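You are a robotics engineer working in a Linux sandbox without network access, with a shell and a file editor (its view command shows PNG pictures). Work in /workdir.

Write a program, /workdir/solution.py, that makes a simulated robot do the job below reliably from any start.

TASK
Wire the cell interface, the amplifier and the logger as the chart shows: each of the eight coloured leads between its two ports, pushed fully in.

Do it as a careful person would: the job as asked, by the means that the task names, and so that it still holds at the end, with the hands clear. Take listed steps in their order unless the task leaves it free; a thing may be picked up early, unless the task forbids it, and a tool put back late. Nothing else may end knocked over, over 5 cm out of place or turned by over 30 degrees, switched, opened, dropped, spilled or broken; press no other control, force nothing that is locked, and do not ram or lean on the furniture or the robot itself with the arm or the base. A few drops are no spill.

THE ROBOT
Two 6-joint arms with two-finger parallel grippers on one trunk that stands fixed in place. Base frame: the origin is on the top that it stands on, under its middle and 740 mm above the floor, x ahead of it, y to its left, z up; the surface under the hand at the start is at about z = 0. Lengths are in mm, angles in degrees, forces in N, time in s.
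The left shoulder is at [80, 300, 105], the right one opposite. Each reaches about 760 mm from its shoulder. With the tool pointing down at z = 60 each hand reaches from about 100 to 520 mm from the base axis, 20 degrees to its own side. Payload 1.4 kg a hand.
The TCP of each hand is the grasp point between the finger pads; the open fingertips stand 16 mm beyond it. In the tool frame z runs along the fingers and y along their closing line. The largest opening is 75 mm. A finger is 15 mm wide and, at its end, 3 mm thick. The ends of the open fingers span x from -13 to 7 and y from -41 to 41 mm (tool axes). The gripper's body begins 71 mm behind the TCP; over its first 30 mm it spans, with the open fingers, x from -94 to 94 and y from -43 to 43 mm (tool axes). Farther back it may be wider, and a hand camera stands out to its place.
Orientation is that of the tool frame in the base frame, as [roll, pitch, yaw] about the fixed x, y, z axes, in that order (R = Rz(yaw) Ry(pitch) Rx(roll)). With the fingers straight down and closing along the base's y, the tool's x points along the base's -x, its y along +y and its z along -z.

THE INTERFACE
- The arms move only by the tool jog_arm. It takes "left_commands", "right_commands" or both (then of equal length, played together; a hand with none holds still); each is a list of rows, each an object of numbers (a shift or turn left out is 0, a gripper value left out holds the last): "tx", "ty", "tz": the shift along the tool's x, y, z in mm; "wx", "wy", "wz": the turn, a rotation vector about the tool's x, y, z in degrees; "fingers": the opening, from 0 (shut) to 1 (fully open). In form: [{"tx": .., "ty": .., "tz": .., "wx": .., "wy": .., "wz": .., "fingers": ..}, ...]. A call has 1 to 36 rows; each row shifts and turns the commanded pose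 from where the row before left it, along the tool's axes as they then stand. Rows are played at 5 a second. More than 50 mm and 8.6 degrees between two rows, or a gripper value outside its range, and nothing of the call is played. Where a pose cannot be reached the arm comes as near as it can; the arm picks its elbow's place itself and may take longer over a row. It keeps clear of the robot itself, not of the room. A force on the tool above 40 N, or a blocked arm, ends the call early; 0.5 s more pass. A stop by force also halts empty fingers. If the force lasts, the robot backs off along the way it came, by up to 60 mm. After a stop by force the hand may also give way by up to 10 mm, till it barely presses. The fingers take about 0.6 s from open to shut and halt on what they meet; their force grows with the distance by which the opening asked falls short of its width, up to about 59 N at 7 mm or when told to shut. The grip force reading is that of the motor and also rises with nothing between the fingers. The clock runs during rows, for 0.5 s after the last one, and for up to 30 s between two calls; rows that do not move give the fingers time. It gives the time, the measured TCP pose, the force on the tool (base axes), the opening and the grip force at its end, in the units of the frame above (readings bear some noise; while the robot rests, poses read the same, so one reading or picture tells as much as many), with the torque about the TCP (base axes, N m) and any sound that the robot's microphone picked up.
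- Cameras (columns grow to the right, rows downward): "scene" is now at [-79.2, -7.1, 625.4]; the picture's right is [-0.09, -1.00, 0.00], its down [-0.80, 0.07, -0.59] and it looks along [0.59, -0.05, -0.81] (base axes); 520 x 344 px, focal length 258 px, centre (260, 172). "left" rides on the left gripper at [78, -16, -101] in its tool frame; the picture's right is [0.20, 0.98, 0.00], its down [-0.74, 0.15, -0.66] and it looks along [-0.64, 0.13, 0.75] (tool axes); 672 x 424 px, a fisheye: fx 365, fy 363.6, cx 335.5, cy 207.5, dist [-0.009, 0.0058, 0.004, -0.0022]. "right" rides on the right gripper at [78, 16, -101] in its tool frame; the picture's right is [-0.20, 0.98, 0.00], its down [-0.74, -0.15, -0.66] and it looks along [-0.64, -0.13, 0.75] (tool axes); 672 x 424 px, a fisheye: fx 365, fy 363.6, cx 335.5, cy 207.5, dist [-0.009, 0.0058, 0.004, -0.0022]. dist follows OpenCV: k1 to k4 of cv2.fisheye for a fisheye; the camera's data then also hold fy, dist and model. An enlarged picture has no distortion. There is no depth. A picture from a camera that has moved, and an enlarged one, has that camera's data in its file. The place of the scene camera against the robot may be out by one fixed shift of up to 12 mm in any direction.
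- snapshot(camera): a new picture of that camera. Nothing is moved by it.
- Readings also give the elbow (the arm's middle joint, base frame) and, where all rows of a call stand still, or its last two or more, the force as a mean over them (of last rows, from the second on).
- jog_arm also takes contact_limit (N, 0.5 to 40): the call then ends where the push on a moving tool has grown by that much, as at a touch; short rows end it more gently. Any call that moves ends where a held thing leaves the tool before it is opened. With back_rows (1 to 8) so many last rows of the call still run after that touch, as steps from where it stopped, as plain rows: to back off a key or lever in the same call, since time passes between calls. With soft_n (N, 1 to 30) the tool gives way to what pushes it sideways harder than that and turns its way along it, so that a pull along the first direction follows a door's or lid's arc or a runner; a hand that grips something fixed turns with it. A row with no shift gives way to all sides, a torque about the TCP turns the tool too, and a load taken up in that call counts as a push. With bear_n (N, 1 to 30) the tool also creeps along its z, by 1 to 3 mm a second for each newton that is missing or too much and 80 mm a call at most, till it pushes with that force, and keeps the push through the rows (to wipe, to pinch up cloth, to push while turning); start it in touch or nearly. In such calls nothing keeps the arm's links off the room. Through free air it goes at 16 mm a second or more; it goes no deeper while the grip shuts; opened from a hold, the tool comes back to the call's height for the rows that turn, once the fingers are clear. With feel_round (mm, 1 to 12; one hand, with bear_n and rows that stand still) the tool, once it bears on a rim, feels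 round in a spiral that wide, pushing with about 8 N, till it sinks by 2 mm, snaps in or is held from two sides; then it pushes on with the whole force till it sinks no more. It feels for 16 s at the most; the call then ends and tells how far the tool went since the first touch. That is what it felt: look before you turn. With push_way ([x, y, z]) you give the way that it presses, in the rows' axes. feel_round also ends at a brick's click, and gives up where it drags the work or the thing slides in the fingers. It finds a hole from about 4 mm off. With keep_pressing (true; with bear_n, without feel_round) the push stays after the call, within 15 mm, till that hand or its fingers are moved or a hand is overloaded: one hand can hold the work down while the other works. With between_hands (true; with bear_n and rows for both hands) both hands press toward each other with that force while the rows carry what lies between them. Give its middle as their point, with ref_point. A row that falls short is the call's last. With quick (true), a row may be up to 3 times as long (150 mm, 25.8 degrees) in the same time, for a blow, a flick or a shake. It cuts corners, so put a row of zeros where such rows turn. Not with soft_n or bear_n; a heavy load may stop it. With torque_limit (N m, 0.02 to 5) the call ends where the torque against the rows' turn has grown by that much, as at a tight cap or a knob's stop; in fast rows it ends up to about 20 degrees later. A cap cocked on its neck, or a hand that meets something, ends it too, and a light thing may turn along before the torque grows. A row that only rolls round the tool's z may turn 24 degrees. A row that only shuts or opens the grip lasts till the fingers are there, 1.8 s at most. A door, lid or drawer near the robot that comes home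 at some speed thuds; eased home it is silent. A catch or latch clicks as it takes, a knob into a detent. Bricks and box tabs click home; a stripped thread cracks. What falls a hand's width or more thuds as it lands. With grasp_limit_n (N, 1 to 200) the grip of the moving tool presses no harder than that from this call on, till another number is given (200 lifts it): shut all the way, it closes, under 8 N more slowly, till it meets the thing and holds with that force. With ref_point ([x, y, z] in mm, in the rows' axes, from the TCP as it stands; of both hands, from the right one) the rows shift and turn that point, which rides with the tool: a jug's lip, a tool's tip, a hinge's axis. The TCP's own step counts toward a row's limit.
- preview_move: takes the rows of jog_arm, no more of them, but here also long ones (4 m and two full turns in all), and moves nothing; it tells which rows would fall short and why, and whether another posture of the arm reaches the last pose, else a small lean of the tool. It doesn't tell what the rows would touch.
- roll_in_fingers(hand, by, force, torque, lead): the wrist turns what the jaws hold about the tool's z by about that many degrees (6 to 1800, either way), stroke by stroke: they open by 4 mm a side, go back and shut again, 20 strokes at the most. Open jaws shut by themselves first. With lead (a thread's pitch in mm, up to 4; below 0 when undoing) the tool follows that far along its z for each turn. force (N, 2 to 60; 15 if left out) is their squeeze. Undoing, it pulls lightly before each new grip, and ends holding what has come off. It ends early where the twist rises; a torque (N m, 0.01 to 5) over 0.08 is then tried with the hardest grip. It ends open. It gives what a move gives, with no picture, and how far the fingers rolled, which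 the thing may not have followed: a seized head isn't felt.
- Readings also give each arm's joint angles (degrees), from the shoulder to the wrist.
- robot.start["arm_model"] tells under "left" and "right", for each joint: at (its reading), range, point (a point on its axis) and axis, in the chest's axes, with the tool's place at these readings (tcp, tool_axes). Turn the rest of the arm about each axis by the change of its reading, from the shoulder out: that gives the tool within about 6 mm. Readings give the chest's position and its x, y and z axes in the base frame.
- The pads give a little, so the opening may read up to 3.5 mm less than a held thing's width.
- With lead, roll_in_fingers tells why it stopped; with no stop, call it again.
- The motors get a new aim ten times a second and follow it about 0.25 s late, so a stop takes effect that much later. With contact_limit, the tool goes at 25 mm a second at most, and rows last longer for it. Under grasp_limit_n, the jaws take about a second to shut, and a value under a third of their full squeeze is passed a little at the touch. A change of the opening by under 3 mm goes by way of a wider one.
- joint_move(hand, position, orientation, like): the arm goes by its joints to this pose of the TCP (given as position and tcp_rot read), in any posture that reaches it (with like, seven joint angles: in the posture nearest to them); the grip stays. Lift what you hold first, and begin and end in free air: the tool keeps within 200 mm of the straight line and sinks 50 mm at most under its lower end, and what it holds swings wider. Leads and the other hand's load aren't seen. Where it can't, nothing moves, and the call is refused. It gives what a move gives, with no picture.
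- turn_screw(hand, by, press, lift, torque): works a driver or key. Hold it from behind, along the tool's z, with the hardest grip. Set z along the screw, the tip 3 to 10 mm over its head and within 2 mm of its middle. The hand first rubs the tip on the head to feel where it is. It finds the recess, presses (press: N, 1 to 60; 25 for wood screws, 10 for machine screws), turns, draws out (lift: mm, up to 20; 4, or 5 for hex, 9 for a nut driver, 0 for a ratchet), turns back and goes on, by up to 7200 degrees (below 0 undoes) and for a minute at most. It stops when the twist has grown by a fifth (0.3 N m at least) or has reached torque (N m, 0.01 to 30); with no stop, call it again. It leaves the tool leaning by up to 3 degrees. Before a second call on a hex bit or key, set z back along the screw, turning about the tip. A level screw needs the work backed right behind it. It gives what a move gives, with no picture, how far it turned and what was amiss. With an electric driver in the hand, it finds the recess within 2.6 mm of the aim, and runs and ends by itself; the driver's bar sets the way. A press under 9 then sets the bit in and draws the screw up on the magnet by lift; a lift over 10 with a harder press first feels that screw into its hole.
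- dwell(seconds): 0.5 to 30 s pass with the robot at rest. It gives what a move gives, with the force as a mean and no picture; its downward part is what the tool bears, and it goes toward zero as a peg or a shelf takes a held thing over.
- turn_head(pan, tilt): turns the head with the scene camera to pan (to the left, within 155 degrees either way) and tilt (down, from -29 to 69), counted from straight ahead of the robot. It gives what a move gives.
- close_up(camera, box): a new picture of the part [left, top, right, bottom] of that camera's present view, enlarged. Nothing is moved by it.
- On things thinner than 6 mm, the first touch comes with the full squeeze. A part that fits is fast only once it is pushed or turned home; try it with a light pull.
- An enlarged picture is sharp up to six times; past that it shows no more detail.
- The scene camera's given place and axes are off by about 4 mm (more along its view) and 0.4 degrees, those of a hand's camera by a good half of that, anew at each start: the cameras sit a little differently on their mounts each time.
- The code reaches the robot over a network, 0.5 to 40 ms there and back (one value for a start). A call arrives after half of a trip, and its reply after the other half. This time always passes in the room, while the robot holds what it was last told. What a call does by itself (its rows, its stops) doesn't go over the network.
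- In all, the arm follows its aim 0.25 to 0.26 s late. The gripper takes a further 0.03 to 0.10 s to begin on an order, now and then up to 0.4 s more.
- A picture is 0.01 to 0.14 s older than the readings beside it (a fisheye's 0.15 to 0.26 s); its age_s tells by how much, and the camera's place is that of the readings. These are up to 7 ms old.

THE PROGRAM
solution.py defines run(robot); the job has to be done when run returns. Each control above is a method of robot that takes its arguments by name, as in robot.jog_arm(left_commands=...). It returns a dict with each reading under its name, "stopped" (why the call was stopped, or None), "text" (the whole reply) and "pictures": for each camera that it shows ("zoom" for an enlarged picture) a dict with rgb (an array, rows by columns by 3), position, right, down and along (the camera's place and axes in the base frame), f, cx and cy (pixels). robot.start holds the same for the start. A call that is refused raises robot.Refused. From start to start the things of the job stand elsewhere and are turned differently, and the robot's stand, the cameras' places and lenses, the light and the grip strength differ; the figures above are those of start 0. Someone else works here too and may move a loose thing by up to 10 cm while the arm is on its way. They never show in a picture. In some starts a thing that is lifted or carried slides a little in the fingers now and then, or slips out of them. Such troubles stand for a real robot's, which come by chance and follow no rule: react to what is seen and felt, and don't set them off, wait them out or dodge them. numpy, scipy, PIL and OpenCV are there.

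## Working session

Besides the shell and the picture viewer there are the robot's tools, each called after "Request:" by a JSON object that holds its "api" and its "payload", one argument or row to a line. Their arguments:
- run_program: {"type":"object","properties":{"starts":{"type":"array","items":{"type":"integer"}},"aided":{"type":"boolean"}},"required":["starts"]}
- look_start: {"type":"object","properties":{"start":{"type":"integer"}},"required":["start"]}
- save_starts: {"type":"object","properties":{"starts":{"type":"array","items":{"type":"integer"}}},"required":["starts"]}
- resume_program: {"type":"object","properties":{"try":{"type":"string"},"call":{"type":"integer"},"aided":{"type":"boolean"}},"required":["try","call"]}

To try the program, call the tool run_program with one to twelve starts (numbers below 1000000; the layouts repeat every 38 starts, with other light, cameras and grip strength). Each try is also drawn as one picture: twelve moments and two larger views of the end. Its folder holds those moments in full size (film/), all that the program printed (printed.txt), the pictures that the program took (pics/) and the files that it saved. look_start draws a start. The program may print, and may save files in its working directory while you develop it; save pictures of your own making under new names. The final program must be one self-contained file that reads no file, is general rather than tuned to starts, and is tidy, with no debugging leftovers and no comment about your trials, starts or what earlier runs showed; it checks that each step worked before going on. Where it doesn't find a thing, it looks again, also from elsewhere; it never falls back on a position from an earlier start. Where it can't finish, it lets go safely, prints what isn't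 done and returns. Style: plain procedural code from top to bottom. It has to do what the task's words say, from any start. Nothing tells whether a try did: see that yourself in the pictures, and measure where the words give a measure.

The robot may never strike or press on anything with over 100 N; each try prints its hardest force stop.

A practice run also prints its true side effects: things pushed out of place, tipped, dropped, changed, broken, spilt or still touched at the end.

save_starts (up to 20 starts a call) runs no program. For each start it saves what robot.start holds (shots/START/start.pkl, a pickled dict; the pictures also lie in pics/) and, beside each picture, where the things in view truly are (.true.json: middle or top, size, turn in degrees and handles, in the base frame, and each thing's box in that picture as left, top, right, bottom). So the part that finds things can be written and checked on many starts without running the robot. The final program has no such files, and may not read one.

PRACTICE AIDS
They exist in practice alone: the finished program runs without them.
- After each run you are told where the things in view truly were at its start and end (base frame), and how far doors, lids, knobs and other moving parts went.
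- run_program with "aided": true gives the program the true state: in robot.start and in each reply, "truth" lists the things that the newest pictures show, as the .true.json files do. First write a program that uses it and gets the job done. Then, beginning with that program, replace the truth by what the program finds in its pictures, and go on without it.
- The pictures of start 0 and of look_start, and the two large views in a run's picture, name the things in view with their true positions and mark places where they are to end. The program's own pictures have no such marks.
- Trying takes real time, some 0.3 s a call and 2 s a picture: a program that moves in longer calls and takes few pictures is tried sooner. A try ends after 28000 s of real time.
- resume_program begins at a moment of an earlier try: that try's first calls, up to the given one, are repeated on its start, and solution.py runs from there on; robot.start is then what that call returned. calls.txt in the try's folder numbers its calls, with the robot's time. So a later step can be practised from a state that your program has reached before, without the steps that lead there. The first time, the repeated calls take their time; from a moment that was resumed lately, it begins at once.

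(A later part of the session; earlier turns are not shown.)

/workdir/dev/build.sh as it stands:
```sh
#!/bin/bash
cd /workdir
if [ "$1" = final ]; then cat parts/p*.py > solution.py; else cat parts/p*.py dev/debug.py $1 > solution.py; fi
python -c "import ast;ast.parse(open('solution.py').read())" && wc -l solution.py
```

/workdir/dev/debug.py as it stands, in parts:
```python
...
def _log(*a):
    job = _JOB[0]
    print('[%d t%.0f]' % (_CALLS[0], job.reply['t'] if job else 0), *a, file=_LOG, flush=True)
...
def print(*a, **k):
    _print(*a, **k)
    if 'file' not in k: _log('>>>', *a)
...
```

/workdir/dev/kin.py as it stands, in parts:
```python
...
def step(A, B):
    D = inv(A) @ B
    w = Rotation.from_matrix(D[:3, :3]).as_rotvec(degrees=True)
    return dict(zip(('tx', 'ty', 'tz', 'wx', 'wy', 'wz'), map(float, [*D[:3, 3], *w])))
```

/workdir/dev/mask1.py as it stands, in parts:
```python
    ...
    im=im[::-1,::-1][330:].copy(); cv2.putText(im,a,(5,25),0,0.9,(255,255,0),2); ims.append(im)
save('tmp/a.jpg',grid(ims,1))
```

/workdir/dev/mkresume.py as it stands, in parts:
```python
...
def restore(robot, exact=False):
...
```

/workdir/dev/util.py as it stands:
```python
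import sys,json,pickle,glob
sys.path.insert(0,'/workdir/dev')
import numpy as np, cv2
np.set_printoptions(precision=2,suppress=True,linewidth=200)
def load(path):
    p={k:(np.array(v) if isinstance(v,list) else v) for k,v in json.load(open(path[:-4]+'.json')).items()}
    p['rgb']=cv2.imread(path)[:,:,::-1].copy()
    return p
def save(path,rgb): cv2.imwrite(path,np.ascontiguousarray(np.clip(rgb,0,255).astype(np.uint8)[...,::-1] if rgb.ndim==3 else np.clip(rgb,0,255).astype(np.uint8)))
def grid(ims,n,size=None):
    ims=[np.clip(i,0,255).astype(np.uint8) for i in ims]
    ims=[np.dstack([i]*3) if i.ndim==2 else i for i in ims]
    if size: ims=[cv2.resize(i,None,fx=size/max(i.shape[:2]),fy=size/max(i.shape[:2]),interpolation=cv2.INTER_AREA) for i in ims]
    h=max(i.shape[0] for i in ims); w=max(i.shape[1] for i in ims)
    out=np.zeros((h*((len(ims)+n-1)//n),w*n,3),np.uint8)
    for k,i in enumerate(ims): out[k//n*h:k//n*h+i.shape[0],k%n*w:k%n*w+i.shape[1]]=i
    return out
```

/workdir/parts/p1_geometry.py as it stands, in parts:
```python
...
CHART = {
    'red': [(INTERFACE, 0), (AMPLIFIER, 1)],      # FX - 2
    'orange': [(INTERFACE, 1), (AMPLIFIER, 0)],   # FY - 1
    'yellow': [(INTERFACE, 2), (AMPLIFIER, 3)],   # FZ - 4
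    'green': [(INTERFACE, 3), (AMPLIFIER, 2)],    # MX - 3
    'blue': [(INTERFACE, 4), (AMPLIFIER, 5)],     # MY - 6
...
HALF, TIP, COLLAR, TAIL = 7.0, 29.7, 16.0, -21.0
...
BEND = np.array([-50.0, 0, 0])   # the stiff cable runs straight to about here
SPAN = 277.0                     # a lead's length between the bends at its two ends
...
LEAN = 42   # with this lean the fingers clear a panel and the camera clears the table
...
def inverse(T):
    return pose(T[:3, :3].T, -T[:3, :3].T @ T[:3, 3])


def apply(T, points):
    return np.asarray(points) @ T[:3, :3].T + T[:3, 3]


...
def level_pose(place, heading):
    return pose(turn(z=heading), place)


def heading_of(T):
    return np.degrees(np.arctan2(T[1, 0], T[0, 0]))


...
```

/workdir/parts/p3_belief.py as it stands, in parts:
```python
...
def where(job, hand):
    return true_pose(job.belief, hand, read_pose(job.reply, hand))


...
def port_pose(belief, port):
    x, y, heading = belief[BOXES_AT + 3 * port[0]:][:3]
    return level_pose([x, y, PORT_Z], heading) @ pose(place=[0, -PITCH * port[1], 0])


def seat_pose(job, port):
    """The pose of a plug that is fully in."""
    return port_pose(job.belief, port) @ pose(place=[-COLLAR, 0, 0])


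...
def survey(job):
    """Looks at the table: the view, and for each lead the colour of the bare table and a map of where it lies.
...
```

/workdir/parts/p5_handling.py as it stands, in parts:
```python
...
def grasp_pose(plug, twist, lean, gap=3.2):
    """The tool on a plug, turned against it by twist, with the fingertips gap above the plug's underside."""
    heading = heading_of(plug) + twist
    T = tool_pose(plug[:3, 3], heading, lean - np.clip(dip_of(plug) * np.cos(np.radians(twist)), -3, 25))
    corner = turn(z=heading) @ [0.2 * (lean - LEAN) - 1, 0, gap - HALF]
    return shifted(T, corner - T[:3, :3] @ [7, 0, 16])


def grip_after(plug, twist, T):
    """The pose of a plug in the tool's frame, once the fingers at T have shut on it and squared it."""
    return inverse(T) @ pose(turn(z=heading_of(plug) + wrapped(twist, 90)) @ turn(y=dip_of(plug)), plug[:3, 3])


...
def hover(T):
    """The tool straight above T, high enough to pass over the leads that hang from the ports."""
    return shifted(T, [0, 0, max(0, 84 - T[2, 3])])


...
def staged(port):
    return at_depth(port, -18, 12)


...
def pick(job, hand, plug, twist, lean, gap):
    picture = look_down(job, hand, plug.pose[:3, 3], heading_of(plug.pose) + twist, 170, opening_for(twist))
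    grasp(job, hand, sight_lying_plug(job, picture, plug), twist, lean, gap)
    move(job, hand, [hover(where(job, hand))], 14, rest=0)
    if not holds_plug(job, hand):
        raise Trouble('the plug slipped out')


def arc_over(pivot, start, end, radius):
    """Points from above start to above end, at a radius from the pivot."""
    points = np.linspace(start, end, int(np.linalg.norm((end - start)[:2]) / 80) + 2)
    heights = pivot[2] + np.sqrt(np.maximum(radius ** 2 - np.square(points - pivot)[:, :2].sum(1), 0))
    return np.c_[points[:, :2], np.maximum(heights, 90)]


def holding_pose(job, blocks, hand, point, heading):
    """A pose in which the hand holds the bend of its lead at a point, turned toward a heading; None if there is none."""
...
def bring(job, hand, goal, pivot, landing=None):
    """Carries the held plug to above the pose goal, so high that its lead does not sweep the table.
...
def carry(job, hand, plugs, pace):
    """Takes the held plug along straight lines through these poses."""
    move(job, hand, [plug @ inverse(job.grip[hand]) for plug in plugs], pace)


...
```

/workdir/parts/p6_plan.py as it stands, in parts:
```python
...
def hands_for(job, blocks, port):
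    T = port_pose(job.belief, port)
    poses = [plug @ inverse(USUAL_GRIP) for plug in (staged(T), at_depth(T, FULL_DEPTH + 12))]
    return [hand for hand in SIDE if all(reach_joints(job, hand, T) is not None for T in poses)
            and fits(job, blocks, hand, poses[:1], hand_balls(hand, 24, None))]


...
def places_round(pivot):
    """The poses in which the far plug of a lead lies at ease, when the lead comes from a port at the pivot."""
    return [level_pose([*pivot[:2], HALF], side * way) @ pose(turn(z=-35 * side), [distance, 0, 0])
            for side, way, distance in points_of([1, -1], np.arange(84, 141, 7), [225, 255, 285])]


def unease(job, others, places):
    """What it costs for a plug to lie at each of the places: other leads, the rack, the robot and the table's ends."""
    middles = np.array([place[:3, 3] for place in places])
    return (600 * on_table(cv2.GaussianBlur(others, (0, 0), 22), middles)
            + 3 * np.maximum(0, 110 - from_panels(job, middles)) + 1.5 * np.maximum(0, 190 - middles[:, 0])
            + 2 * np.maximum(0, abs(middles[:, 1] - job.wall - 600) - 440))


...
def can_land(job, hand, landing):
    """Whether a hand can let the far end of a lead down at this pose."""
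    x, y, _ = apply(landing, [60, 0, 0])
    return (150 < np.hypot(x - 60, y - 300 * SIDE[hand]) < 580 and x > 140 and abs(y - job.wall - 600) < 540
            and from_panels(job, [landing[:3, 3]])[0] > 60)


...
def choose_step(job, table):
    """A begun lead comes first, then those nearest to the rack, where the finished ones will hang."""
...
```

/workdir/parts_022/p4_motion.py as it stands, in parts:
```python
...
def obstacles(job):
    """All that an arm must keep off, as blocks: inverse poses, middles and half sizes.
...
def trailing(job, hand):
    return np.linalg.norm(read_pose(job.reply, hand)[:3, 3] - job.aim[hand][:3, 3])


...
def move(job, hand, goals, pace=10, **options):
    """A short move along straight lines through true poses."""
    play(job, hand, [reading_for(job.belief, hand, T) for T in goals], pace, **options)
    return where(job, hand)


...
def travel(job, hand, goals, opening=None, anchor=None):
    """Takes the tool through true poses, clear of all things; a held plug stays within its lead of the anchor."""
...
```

Request:
{"api": "resume_program", "payload": {
  "try": "022_start19",
  "call": 399
}}

```text
start 19: the program ran to its end; ended at 573 s after 10 calls; force stops 0; side effects: sc purple a is still touched; picture: runs/024_start19/film.png
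truly, at the start (base frame, mm): yellow lead middle [147.0, 151.0, 3.0]; yellow plug middle [196.0, 327.0, 7.0], turned -90.0 degrees; yellow plug middle [96.0, -24.0, 7.0], turned -127.0 degrees; purple lead middle [207.0, 211.0, 3.0]; purple plug middle [255.0, 387.0, 7.0], turned -91.0 degrees; purple plug middle [157.0, 35.0, 7.0], turned -127.0 degrees; white lead middle [306.0, 243.0, 3.0]; white plug middle [309.0, 425.0, 7.0], turned -70.0 degrees; white plug middle [302.0, 61.0, 7.0], turned -107.0 degrees; red lead middle [363.0, 91.0, 3.0]; red plug middle [341.0, 272.0, 7.0], turned -66.0 degrees; red plug middle [383.0, -91.0, 7.0], turned -103.0 degrees; green lead middle [148.0, -245.0, 3.0]; green plug middle [155.0, -62.0, 7.0], turned -71.0 degrees; black lead middle [194.0, -211.0, 3.0]; black plug middle [204.0, -29.0, 7.0], turned -72.0 degrees
truly, at the end (base frame, mm): yellow lead middle [147.0, 151.0, 3.0]; yellow plug middle [196.0, 327.0, 7.0], turned -83.0 degrees; yellow plug middle [96.0, -24.0, 7.0], turned -126.0 degrees; purple lead middle [294.0, 167.0, 34.0]; purple plug middle [369.0, 78.0, 71.0], turned 31.0 degrees; purple plug middle [344.0, 330.0, 8.0], turned 154.0 degrees; white lead middle [308.0, -208.0, 33.0]; white plug middle [398.0, -179.0, 42.0], turned 26.0 degrees; white plug middle [399.0, -273.0, 42.0], turned -173.0 degrees; red lead middle [324.0, 109.0, 22.0]; red plug middle [398.0, 235.0, 42.0], turned 22.0 degrees; red plug middle [399.0, -19.0, 42.0], turned -117.0 degrees; green lead middle [148.0, -245.0, 3.0]; green plug middle [155.0, -62.0, 7.0], turned -71.0 degrees; black lead middle [194.0, -212.0, 3.0]; black plug middle [204.0, -29.0, 7.0], turned -69.0 degrees
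```

```bash
cd /workdir && cat > tmp/exp_fly.py <<'EOF'
_play = play
CUT = 72
def play(job, hand, aims, pace=45, opening=None, rest=1, free=True, **options):
    if len(aims) < 50: return _play(job, hand, aims, pace, opening, rest, free, **options)
    job.aim[hand] = aims[35]; print('off', trailing(job, hand), len(aims))
    cuts = [36, CUT]
    for a, b in zip(cuts, cuts[1:]):
        _play(job, hand, aims[a:b], pace, opening, 0, False)
        for cam in ('scene', 'left'):
            im = job.robot.snapshot(camera=cam)['pictures'][cam]['rgb']
            cv2.imwrite('%s%02d.jpg' % (cam, b), im[..., ::-1])
def run(robot):
    job, info = restore(robot); job.failed = []; job.engaged = False
    p = pickle.loads(base64.b64decode(PLUG))
    T = grasp_pose(p, 0, 42)
    job.grip['left'] = grip_after(p, 0, T)
    globals()['where'] = lambda job, hand: hover(T)
    bring.__globals__['_FLY'] = type('X', (list,), {'__setitem__': lambda *a: None})([False])
    bring(job, 'left', staged(port_pose(job.belief, (0, 5))), np.array([163.4, 91.4, 7]), level_pose([334.06, 364.07, 7], 56))
EOF
python - <<'EOF' >> tmp/exp_fly.py
import glob,pickle,base64
for f in sorted(glob.glob('/workdir/runs/022_start19/d*.pkl')):
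    p=pickle.load(open(f,'rb'))
    if p['call']==392: print('PLUG = %r'%base64.b64encode(pickle.dumps(p['plug'])).decode())
EOF
tail -1 tmp/exp_fly.py | cut -c1-60; python dev/mkresume.py runs/022_start19 400 tmp/exp_fly.py
```

```text
PLUG = 'gASVCwEAAAAAAACMFm51bXB5Ll9jb3JlLm11bHRpYXJyYXmUjAxf
1733 solution.py
```

Request:
{"api": "resume_program", "payload": {
  "try": "022_start19",
  "call": 400
}}

```text
start 19: the program ran to its end; ended at 571 s after 3 calls; force stops 0; side effects: sc purple a is still touched; picture: runs/025_start19/film.png
truly, at the start (base frame, mm): yellow lead middle [147.0, 151.0, 3.0]; yellow plug middle [196.0, 327.0, 7.0], turned -90.0 degrees; yellow plug middle [96.0, -24.0, 7.0], turned -127.0 degrees; purple lead middle [207.0, 211.0, 3.0]; purple plug middle [255.0, 387.0, 7.0], turned -91.0 degrees; purple plug middle [157.0, 35.0, 7.0], turned -127.0 degrees; white lead middle [306.0, 243.0, 3.0]; white plug middle [309.0, 425.0, 7.0], turned -70.0 degrees; white plug middle [302.0, 61.0, 7.0], turned -107.0 degrees; red lead middle [363.0, 91.0, 3.0]; red plug middle [341.0, 272.0, 7.0], turned -66.0 degrees; red plug middle [383.0, -91.0, 7.0], turned -103.0 degrees; green lead middle [148.0, -245.0, 3.0]; green plug middle [155.0, -62.0, 7.0], turned -71.0 degrees; black lead middle [194.0, -211.0, 3.0]; black plug middle [204.0, -29.0, 7.0], turned -72.0 degrees
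truly, at the end (base frame, mm): yellow lead middle [147.0, 151.0, 3.0]; yellow plug middle [196.0, 327.0, 7.0], turned -75.0 degrees; yellow plug middle [96.0, -25.0, 7.0], turned 72.0 degrees; purple lead middle [247.0, 84.0, 61.0]; purple plug middle [398.0, 123.0, 149.0], turned 13.0 degrees; purple plug middle [92.0, 20.0, 7.0], turned -153.0 degrees; white lead middle [308.0, -208.0, 33.0]; white plug middle [398.0, -179.0, 42.0], turned 26.0 degrees; white plug middle [399.0, -273.0, 42.0], turned -173.0 degrees; red lead middle [324.0, 109.0, 22.0]; red plug middle [398.0, 235.0, 42.0], turned 22.0 degrees; red plug middle [399.0, -19.0, 42.0], turned -117.0 degrees; green lead middle [148.0, -245.0, 3.0]; green plug middle [155.0, -62.0, 7.0], turned -71.0 degrees; black lead middle [194.0, -212.0, 3.0]; black plug middle [204.0, -29.0, 7.0], turned -69.0 degrees
off 14.047608369237402 77
```

```bash
cd /workdir && python - <<'EOF'
s=open('tmp/exp_fly.py').read()
s=s.replace("CUT = 72","CUT = 56").replace("""        for cam in ('scene', 'left'):
            im = job.robot.snapshot(camera=cam)['pictures'][cam]['rgb']
            cv2.imwrite('%s%02d.jpg' % (cam, b), im[..., ::-1])
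""","""        for k in range(12):
            im = job.robot.snapshot(camera='scene')['pictures']['scene']['rgb']
            cv2.imwrite('burst%02d.jpg' % k, im[..., ::-1]); time.sleep(0.08)
""")
open('tmp/exp_fly.py','w').write(s)
EOF
python dev/mkresume.py runs/022_start19 400 tmp/exp_fly.py
```

```text
1733 solution.py
```

Request:
{"api": "resume_program", "payload": {
  "try": "022_start19",
  "call": 400
}}

```text
start 19: the program ran to its end; ended at 569 s after 13 calls; force stops 0; side effects: sc purple a is still touched; picture: runs/026_start19/film.png
truly, at the start (base frame, mm): yellow lead middle [147.0, 151.0, 3.0]; yellow plug middle [196.0, 327.0, 7.0], turned -90.0 degrees; yellow plug middle [96.0, -24.0, 7.0], turned -127.0 degrees; purple lead middle [207.0, 211.0, 3.0]; purple plug middle [255.0, 387.0, 7.0], turned -91.0 degrees; purple plug middle [157.0, 35.0, 7.0], turned -127.0 degrees; white lead middle [306.0, 243.0, 3.0]; white plug middle [309.0, 425.0, 7.0], turned -70.0 degrees; white plug middle [302.0, 61.0, 7.0], turned -107.0 degrees; red lead middle [363.0, 91.0, 3.0]; red plug middle [341.0, 272.0, 7.0], turned -66.0 degrees; red plug middle [383.0, -91.0, 7.0], turned -103.0 degrees; green lead middle [148.0, -245.0, 3.0]; green plug middle [155.0, -62.0, 7.0], turned -71.0 degrees; black lead middle [194.0, -211.0, 3.0]; black plug middle [204.0, -29.0, 7.0], turned -72.0 degrees
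truly, at the end (base frame, mm): yellow lead middle [147.0, 151.0, 3.0]; yellow plug middle [196.0, 327.0, 7.0], turned -85.0 degrees; yellow plug middle [96.0, -24.0, 7.0], turned -127.0 degrees; purple lead middle [335.0, 357.0, 204.0]; purple plug middle [402.0, 384.0, 353.0], turned 26.0 degrees; purple plug middle [327.0, 386.0, 24.0], turned -141.0 degrees; white lead middle [308.0, -208.0, 33.0]; white plug middle [398.0, -179.0, 42.0], turned 26.0 degrees; white plug middle [399.0, -273.0, 42.0], turned -173.0 degrees; red lead middle [324.0, 109.0, 22.0]; red plug middle [398.0, 235.0, 42.0], turned 22.0 degrees; red plug middle [399.0, -19.0, 42.0], turned -117.0 degrees; green lead middle [148.0, -245.0, 3.0]; green plug middle [155.0, -62.0, 7.0], turned -71.0 degrees; black lead middle [194.0, -212.0, 3.0]; black plug middle [204.0, -29.0, 7.0], turned -69.0 degrees
off 14.047608369237402 77
```

```bash
cd /workdir && cat > dev/burst.py <<'EOF'
import sys,glob,cv2; sys.path.insert(0,'/workdir/dev')
from util import *
ims=[]
for f in sorted(glob.glob('runs/%s/burst*.jpg'%sys.argv[1])):
    im=cv2.imread(f)[...,::-1]; im=(im*min(3,110/np.median(im))).clip(0,255).astype(np.uint8)[:260,:330].copy(); im=cv2.resize(im,None,fx=1.2,fy=1.2); cv2.putText(im,f[-6:-4],(5,30),0,1,(255,255,0),2); ims.append(im)
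save('tmp/a.jpg',grid(ims,4))
EOF
python dev/burst.py 026_start19; cat runs/026_start19/calls.txt | tail -14
```

```text
400 563.1 s jog_arm
401 568.0 s jog_arm
402 568.0 s snapshot
403 568.1 s snapshot
404 568.2 s snapshot
405 568.2 s snapshot
406 568.3 s snapshot
407 568.5 s snapshot
408 568.6 s snapshot
409 568.6 s snapshot
410 568.8 s snapshot
411 568.8 s snapshot
412 568.9 s snapshot
413 569.0 s snapshot
```

View /workdir/tmp/a.jpg

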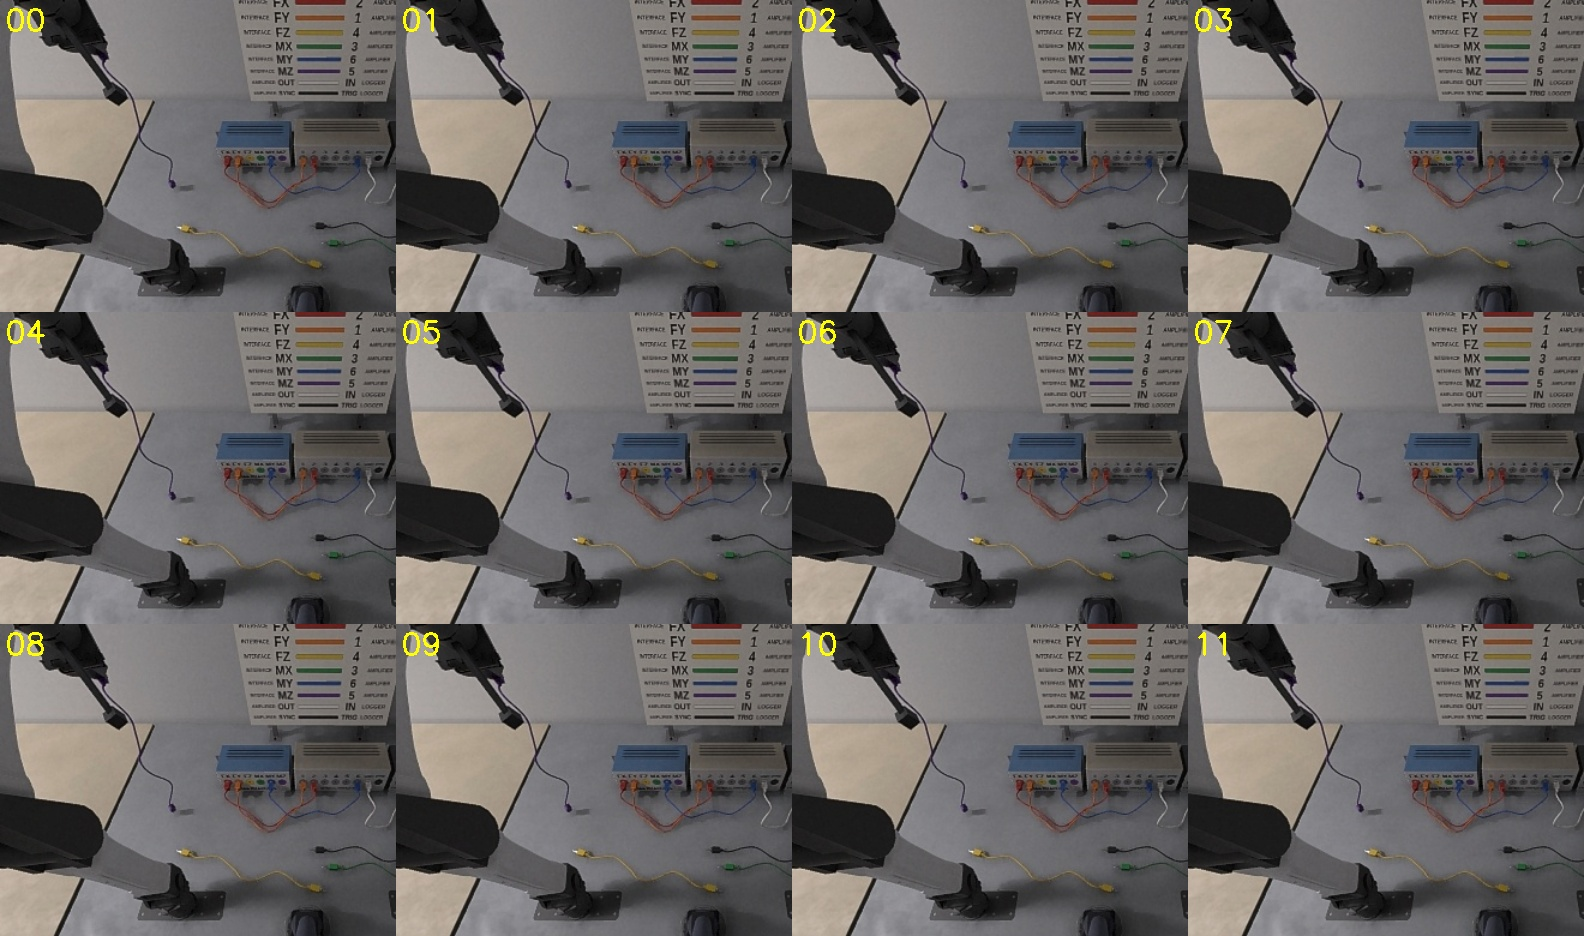

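```bash
cd /workdir && sed -i 's/^CUT = 56/CUT = 66/' tmp/exp_fly.py; python dev/mkresume.py runs/022_start19 400 tmp/exp_fly.py
```

```text
1733 solution.py
```

Request:
{"api": "resume_program", "payload": {
  "try": "022_start19",
  "call": 400
}}

```text
start 19: the program ran to its end; ended at 571 s after 13 calls; force stops 0; side effects: sc purple a is still touched; picture: runs/027_start19/film.png
truly, at the start (base frame, mm): yellow lead middle [147.0, 151.0, 3.0]; yellow plug middle [196.0, 327.0, 7.0], turned -90.0 degrees; yellow plug middle [96.0, -24.0, 7.0], turned -127.0 degrees; purple lead middle [207.0, 211.0, 3.0]; purple plug middle [255.0, 387.0, 7.0], turned -91.0 degrees; purple plug middle [157.0, 35.0, 7.0], turned -127.0 degrees; white lead middle [306.0, 243.0, 3.0]; white plug middle [309.0, 425.0, 7.0], turned -70.0 degrees; white plug middle [302.0, 61.0, 7.0], turned -107.0 degrees; red lead middle [363.0, 91.0, 3.0]; red plug middle [341.0, 272.0, 7.0], turned -66.0 degrees; red plug middle [383.0, -91.0, 7.0], turned -103.0 degrees; green lead middle [148.0, -245.0, 3.0]; green plug middle [155.0, -62.0, 7.0], turned -71.0 degrees; black lead middle [194.0, -211.0, 3.0]; black plug middle [204.0, -29.0, 7.0], turned -72.0 degrees
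truly, at the end (base frame, mm): yellow lead middle [147.0, 151.0, 3.0]; yellow plug middle [196.0, 327.0, 7.0], turned -85.0 degrees; yellow plug middle [96.0, -24.0, 7.0], turned -127.0 degrees; purple lead middle [317.0, 231.0, 127.0]; purple plug middle [396.0, 207.0, 250.0], turned 137.0 degrees; purple plug middle [327.0, 346.0, 9.0], turned 169.0 degrees; white lead middle [308.0, -208.0, 33.0]; white plug middle [398.0, -179.0, 42.0], turned 26.0 degrees; white plug middle [399.0, -273.0, 42.0], turned -173.0 degrees; red lead middle [324.0, 109.0, 22.0]; red plug middle [398.0, 235.0, 42.0], turned 22.0 degrees; red plug middle [399.0, -19.0, 42.0], turned -117.0 degrees; green lead middle [148.0, -245.0, 3.0]; green plug middle [155.0, -62.0, 7.0], turned -71.0 degrees; black lead middle [194.0, -212.0, 3.0]; black plug middle [204.0, -29.0, 7.0], turned -69.0 degrees
off 14.047608369237402 77
```

```bash
cd /workdir && python dev/burst.py 027_start19
```

```text
(no output)
```

View /workdir/tmp/a.jpg

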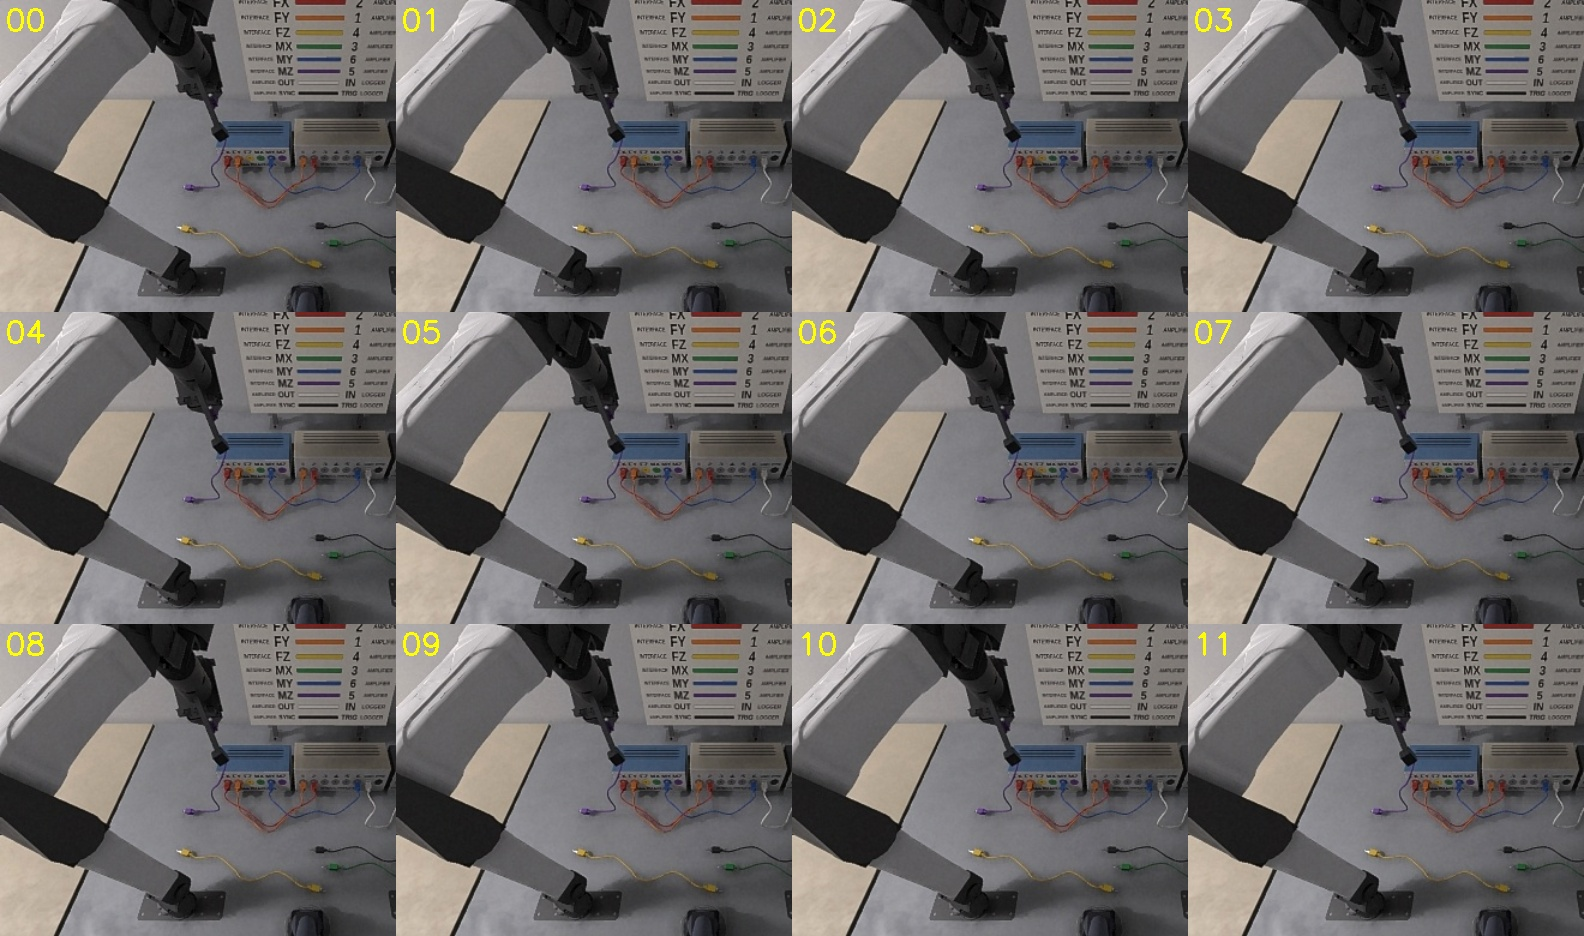

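```bash
cd /workdir; sed -i 's/^CUT = 66/CUT = 70/' tmp/exp_fly.py; python dev/mkresume.py runs/022_start19 400 tmp/exp_fly.py
```

```text
1733 solution.py
```

Request:
{"api": "resume_program", "payload": {
  "try": "022_start19",
  "call": 400
}}

```text
start 19: the program ran to its end; ended at 572 s after 13 calls; force stops 0; side effects: sc purple a is still touched; picture: runs/028_start19/film.png
truly, at the start (base frame, mm): yellow lead middle [147.0, 151.0, 3.0]; yellow plug middle [196.0, 327.0, 7.0], turned -90.0 degrees; yellow plug middle [96.0, -24.0, 7.0], turned -127.0 degrees; purple lead middle [207.0, 211.0, 3.0]; purple plug middle [255.0, 387.0, 7.0], turned -91.0 degrees; purple plug middle [157.0, 35.0, 7.0], turned -127.0 degrees; white lead middle [306.0, 243.0, 3.0]; white plug middle [309.0, 425.0, 7.0], turned -70.0 degrees; white plug middle [302.0, 61.0, 7.0], turned -107.0 degrees; red lead middle [363.0, 91.0, 3.0]; red plug middle [341.0, 272.0, 7.0], turned -66.0 degrees; red plug middle [383.0, -91.0, 7.0], turned -103.0 degrees; green lead middle [148.0, -245.0, 3.0]; green plug middle [155.0, -62.0, 7.0], turned -71.0 degrees; black lead middle [194.0, -211.0, 3.0]; black plug middle [204.0, -29.0, 7.0], turned -72.0 degrees
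truly, at the end (base frame, mm): yellow lead middle [147.0, 150.0, 3.0]; yellow plug middle [196.0, 327.0, 7.0], turned -83.0 degrees; yellow plug middle [96.0, -24.0, 7.0], turned -117.0 degrees; purple lead middle [258.0, 134.0, 81.0]; purple plug middle [399.0, 145.0, 183.0], turned 21.0 degrees; purple plug middle [105.0, 153.0, 7.0], turned 170.0 degrees; white lead middle [308.0, -208.0, 33.0]; white plug middle [398.0, -179.0, 42.0], turned 26.0 degrees; white plug middle [399.0, -273.0, 42.0], turned -173.0 degrees; red lead middle [324.0, 109.0, 22.0]; red plug middle [398.0, 235.0, 42.0], turned 22.0 degrees; red plug middle [399.0, -19.0, 42.0], turned -117.0 degrees; green lead middle [148.0, -245.0, 3.0]; green plug middle [155.0, -62.0, 7.0], turned -71.0 degrees; black lead middle [194.0, -212.0, 3.0]; black plug middle [204.0, -29.0, 7.0], turned -69.0 degrees
off 14.047608369237402 77
```

```bash
cd /workdir && python - <<'EOF'
import sys,glob,cv2; sys.path.insert(0,'/workdir/dev')
from util import *
ims=[]
for f in ['runs/027_start19/burst00.jpg','runs/028_start19/burst00.jpg','runs/025_start19/scene72.jpg']:
    im=cv2.imread(f)[...,::-1]; im=(im*min(3,110/np.median(im))).clip(0,255).astype(np.uint8)[40:270,100:320].copy(); ims.append(cv2.resize(im,None,fx=2.2,fy=2.2,interpolation=cv2.INTER_CUBIC))
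save('tmp/a.jpg',grid(ims,3))
EOF
```

```text
(no output)
```

View /workdir/tmp/a.jpg

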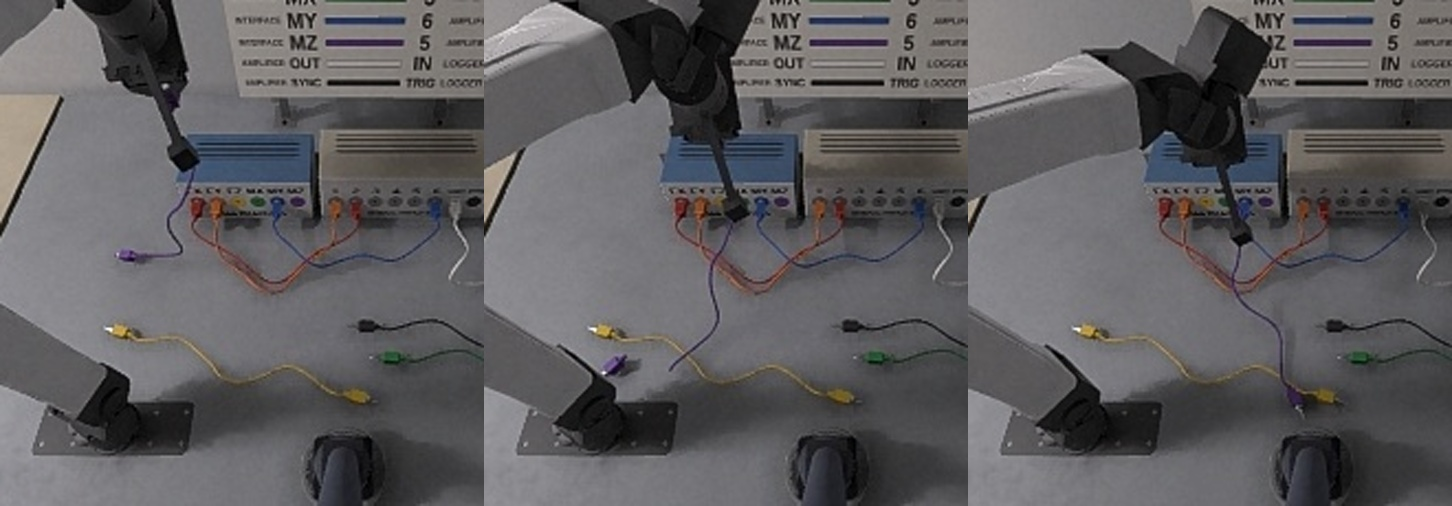

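```bash
cd /workdir && python - <<'EOF'
import pickle,glob
f=sorted(glob.glob('shots/*/pics/*scene.true.json'))[0]; print(f); print(open(f).read()[:900])
EOF
cat > tmp/exp_land.py <<'EOF'

def bring2(job, hand, goal, pivot, landing, variant):
    grip, blocks = job.grip[hand], obstacles(job)
    ends = where(job, hand), hover(goal @ inverse(grip))
    here, there = (apply(T @ grip, BEND) for T in ends)
    touch = apply(landing, [60, 0, -HALF])
    flight = arc_over(pivot, pivot, touch, 0) + [0, 0, SPAN + 50]
    down = arc_over(touch, touch, there, SPAN + 73)
    points = np.r_[arc_over(pivot, here, pivot, SPAN + 10), flight, down]
    h0, h1 = (np.degrees(np.arctan2(-T[0, 1], T[1, 1])) for T in ends)
    away = np.degrees(np.arctan2(*(there - touch)[1::-1]))
    headings = np.linspace(h0, h1, len(points))
    if variant:
        mid = h1 + np.clip(away - h1, -(0, 35, 70)[variant], (0, 35, 70)[variant])
        headings = np.r_[np.linspace(h0, mid, len(points) - len(down)), [mid] * len(down)]
    poses = [holding_pose(job, blocks, hand, point, heading) for point, heading in zip(points, headings)]
    travel(job, hand, [T for T in poses if T is not None] + [ends[1]])
def far_plug(job, hand, colour):
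    r = job.robot.snapshot(camera='scene'); held = (where(job, hand) @ job.grip[hand])[:3, 3]
    P = [np.array(t['middle']) for t in r['truth'] if t['name'] == colour + ' plug']
    P = [p for p in P if np.linalg.norm(p - held) > 40]
    return P[0] if P else None
def wire(job):
    table = survey(job); step = choose_step(job, table); hand, colour = step.hand, step.plug.colour
    pick(job, hand, step.plug, 0, LEAN, 3.2) if step.port else pick(job, hand, step.plug, *step.grasp, 3.2)
    blocks = obstacles(job); pivot = step.pivot
    ports = [p for ps in CHART.values() for p in ps if hand in hands_for(job, blocks, p)]
    rng = np.random.default_rng(int(abs(pivot[0]) * 10))
    for n in range(6):
        while True:
            port = ports[rng.integers(len(ports))]; places = places_round(apply(seat_pose(job, port), BEND))
            L = places[rng.integers(len(places))]
            if can_land(job, hand, L) and unease(job, 0 * step.others, [L])[0] < 30: break
        for variant in rng.permutation(3):
            goal = staged(port_pose(job.belief, port))
            try:
                bring2(job, hand, goal, pivot, L, variant); carry(job, hand, [goal], 12)
            except Trouble as e: _log('FLIGHT', variant, 'trouble', e); continue
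            p = far_plug(job, hand, colour)
            if p is None: _log('FLIGHT', variant, hand, port, L[:2, 3], 'unseen'); pivot = apply(L, BEND)
            else:
                _log('FLIGHT', variant, hand, port, L[:2, 3], round(heading_of(L)), 'got', p, 'off %.0f' % np.linalg.norm(p[:2] - L[:2, 3]), 'dx %.0f' % (p[0] - L[0, 3]))
                a = apply(goal, BEND); pivot = np.r_[p[:2] + 45 * (a - p)[:2] / np.linalg.norm((a - p)[:2]), 7]
            move(job, hand, [hover(where(job, hand))], 14, rest=0)
EOF
dev/build.sh tmp/exp_land.py
```

```text
shots/0/pics/000_scene.true.json
{"time_s": 0.0, "things": [{"name": "yellow lead", "centre": [206.0, 156.0, 3.0], "corners": [[188.0, -1.0, 7.0], [188.0, -1.0, 7.0], [221.0, 315.0, 7.0], [221.0, 315.0, 7.0]], "top_z": 7.0, "box": [128, 222, 249, 238]}, {"name": "yellow plug", "centre": [223.0, 339.0, 7.0], "size": [14.0, 14.0, 51.0], "yaw": -78.0, "tilt": 90, "foot_top_z": [0.0, 14.0], "box": [109, 225, 129, 232]}, {"name": "yellow plug", "centre": [185.0, -25.0, 7.0], "size": [14.0, 14.0, 51.0], "yaw": -112.0, "tilt": 90, "foot_top_z": [0.0, 14.0], "box": [249, 226, 269, 233]}, {"name": "purple lead", "centre": [151.0, 73.0, 3.0], "corners": [[161.0, 231.0, 7.0], [143.0, -87.0, 7.0], [143.0, -87.0, 7.0], [165.0, 234.0, 7.0]], "top_z": 7.0, "box": [156, 237, 284, 257]}, {"name": "purple plug", "centre": [172.0, 256.0, 7.0], "size": [14.0, 14.0, 51.0], "yaw": 147.0, "tilt": 90, "foot_top_z": [0.0, 14.0], "box": [138, 24
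1745 solution.py
```

```bash
cd /workdir && python - <<'EOF'
s=open('tmp/exp_land.py').read()
s=s.replace("P = [np.array(t['middle']) for t in r['truth'] if","things = r['truth']['things'] if isinstance(r['truth'], dict) and 'things' in r['truth'] else r['truth']\n    P = [np.array(t['centre']) for t in things if")
open('tmp/exp_land.py','w').write(s)
EOF
dev/build.sh tmp/exp_land.py; grep -rn "truth" dev/*.py | head -5
```

```text
1746 solution.py
dev/e6.py:25:    tiles=[];truth={}
dev/e6.py:32:            for t in r.get('truth',[]):
dev/e6.py:33:                if 'plug' in t['name']: truth[(t['name'],tuple(t['centre']))]=t
dev/e6.py:34:    print(c,len(truth),[(t['f'],t['cx'],t['cy']) for t in tiles])
dev/e6.py:36:    pickle.dump(dict(p=p,tiles=tiles,truth=list(truth.values()),hands=hands,s=s),open('survey.pkl','wb'))
```

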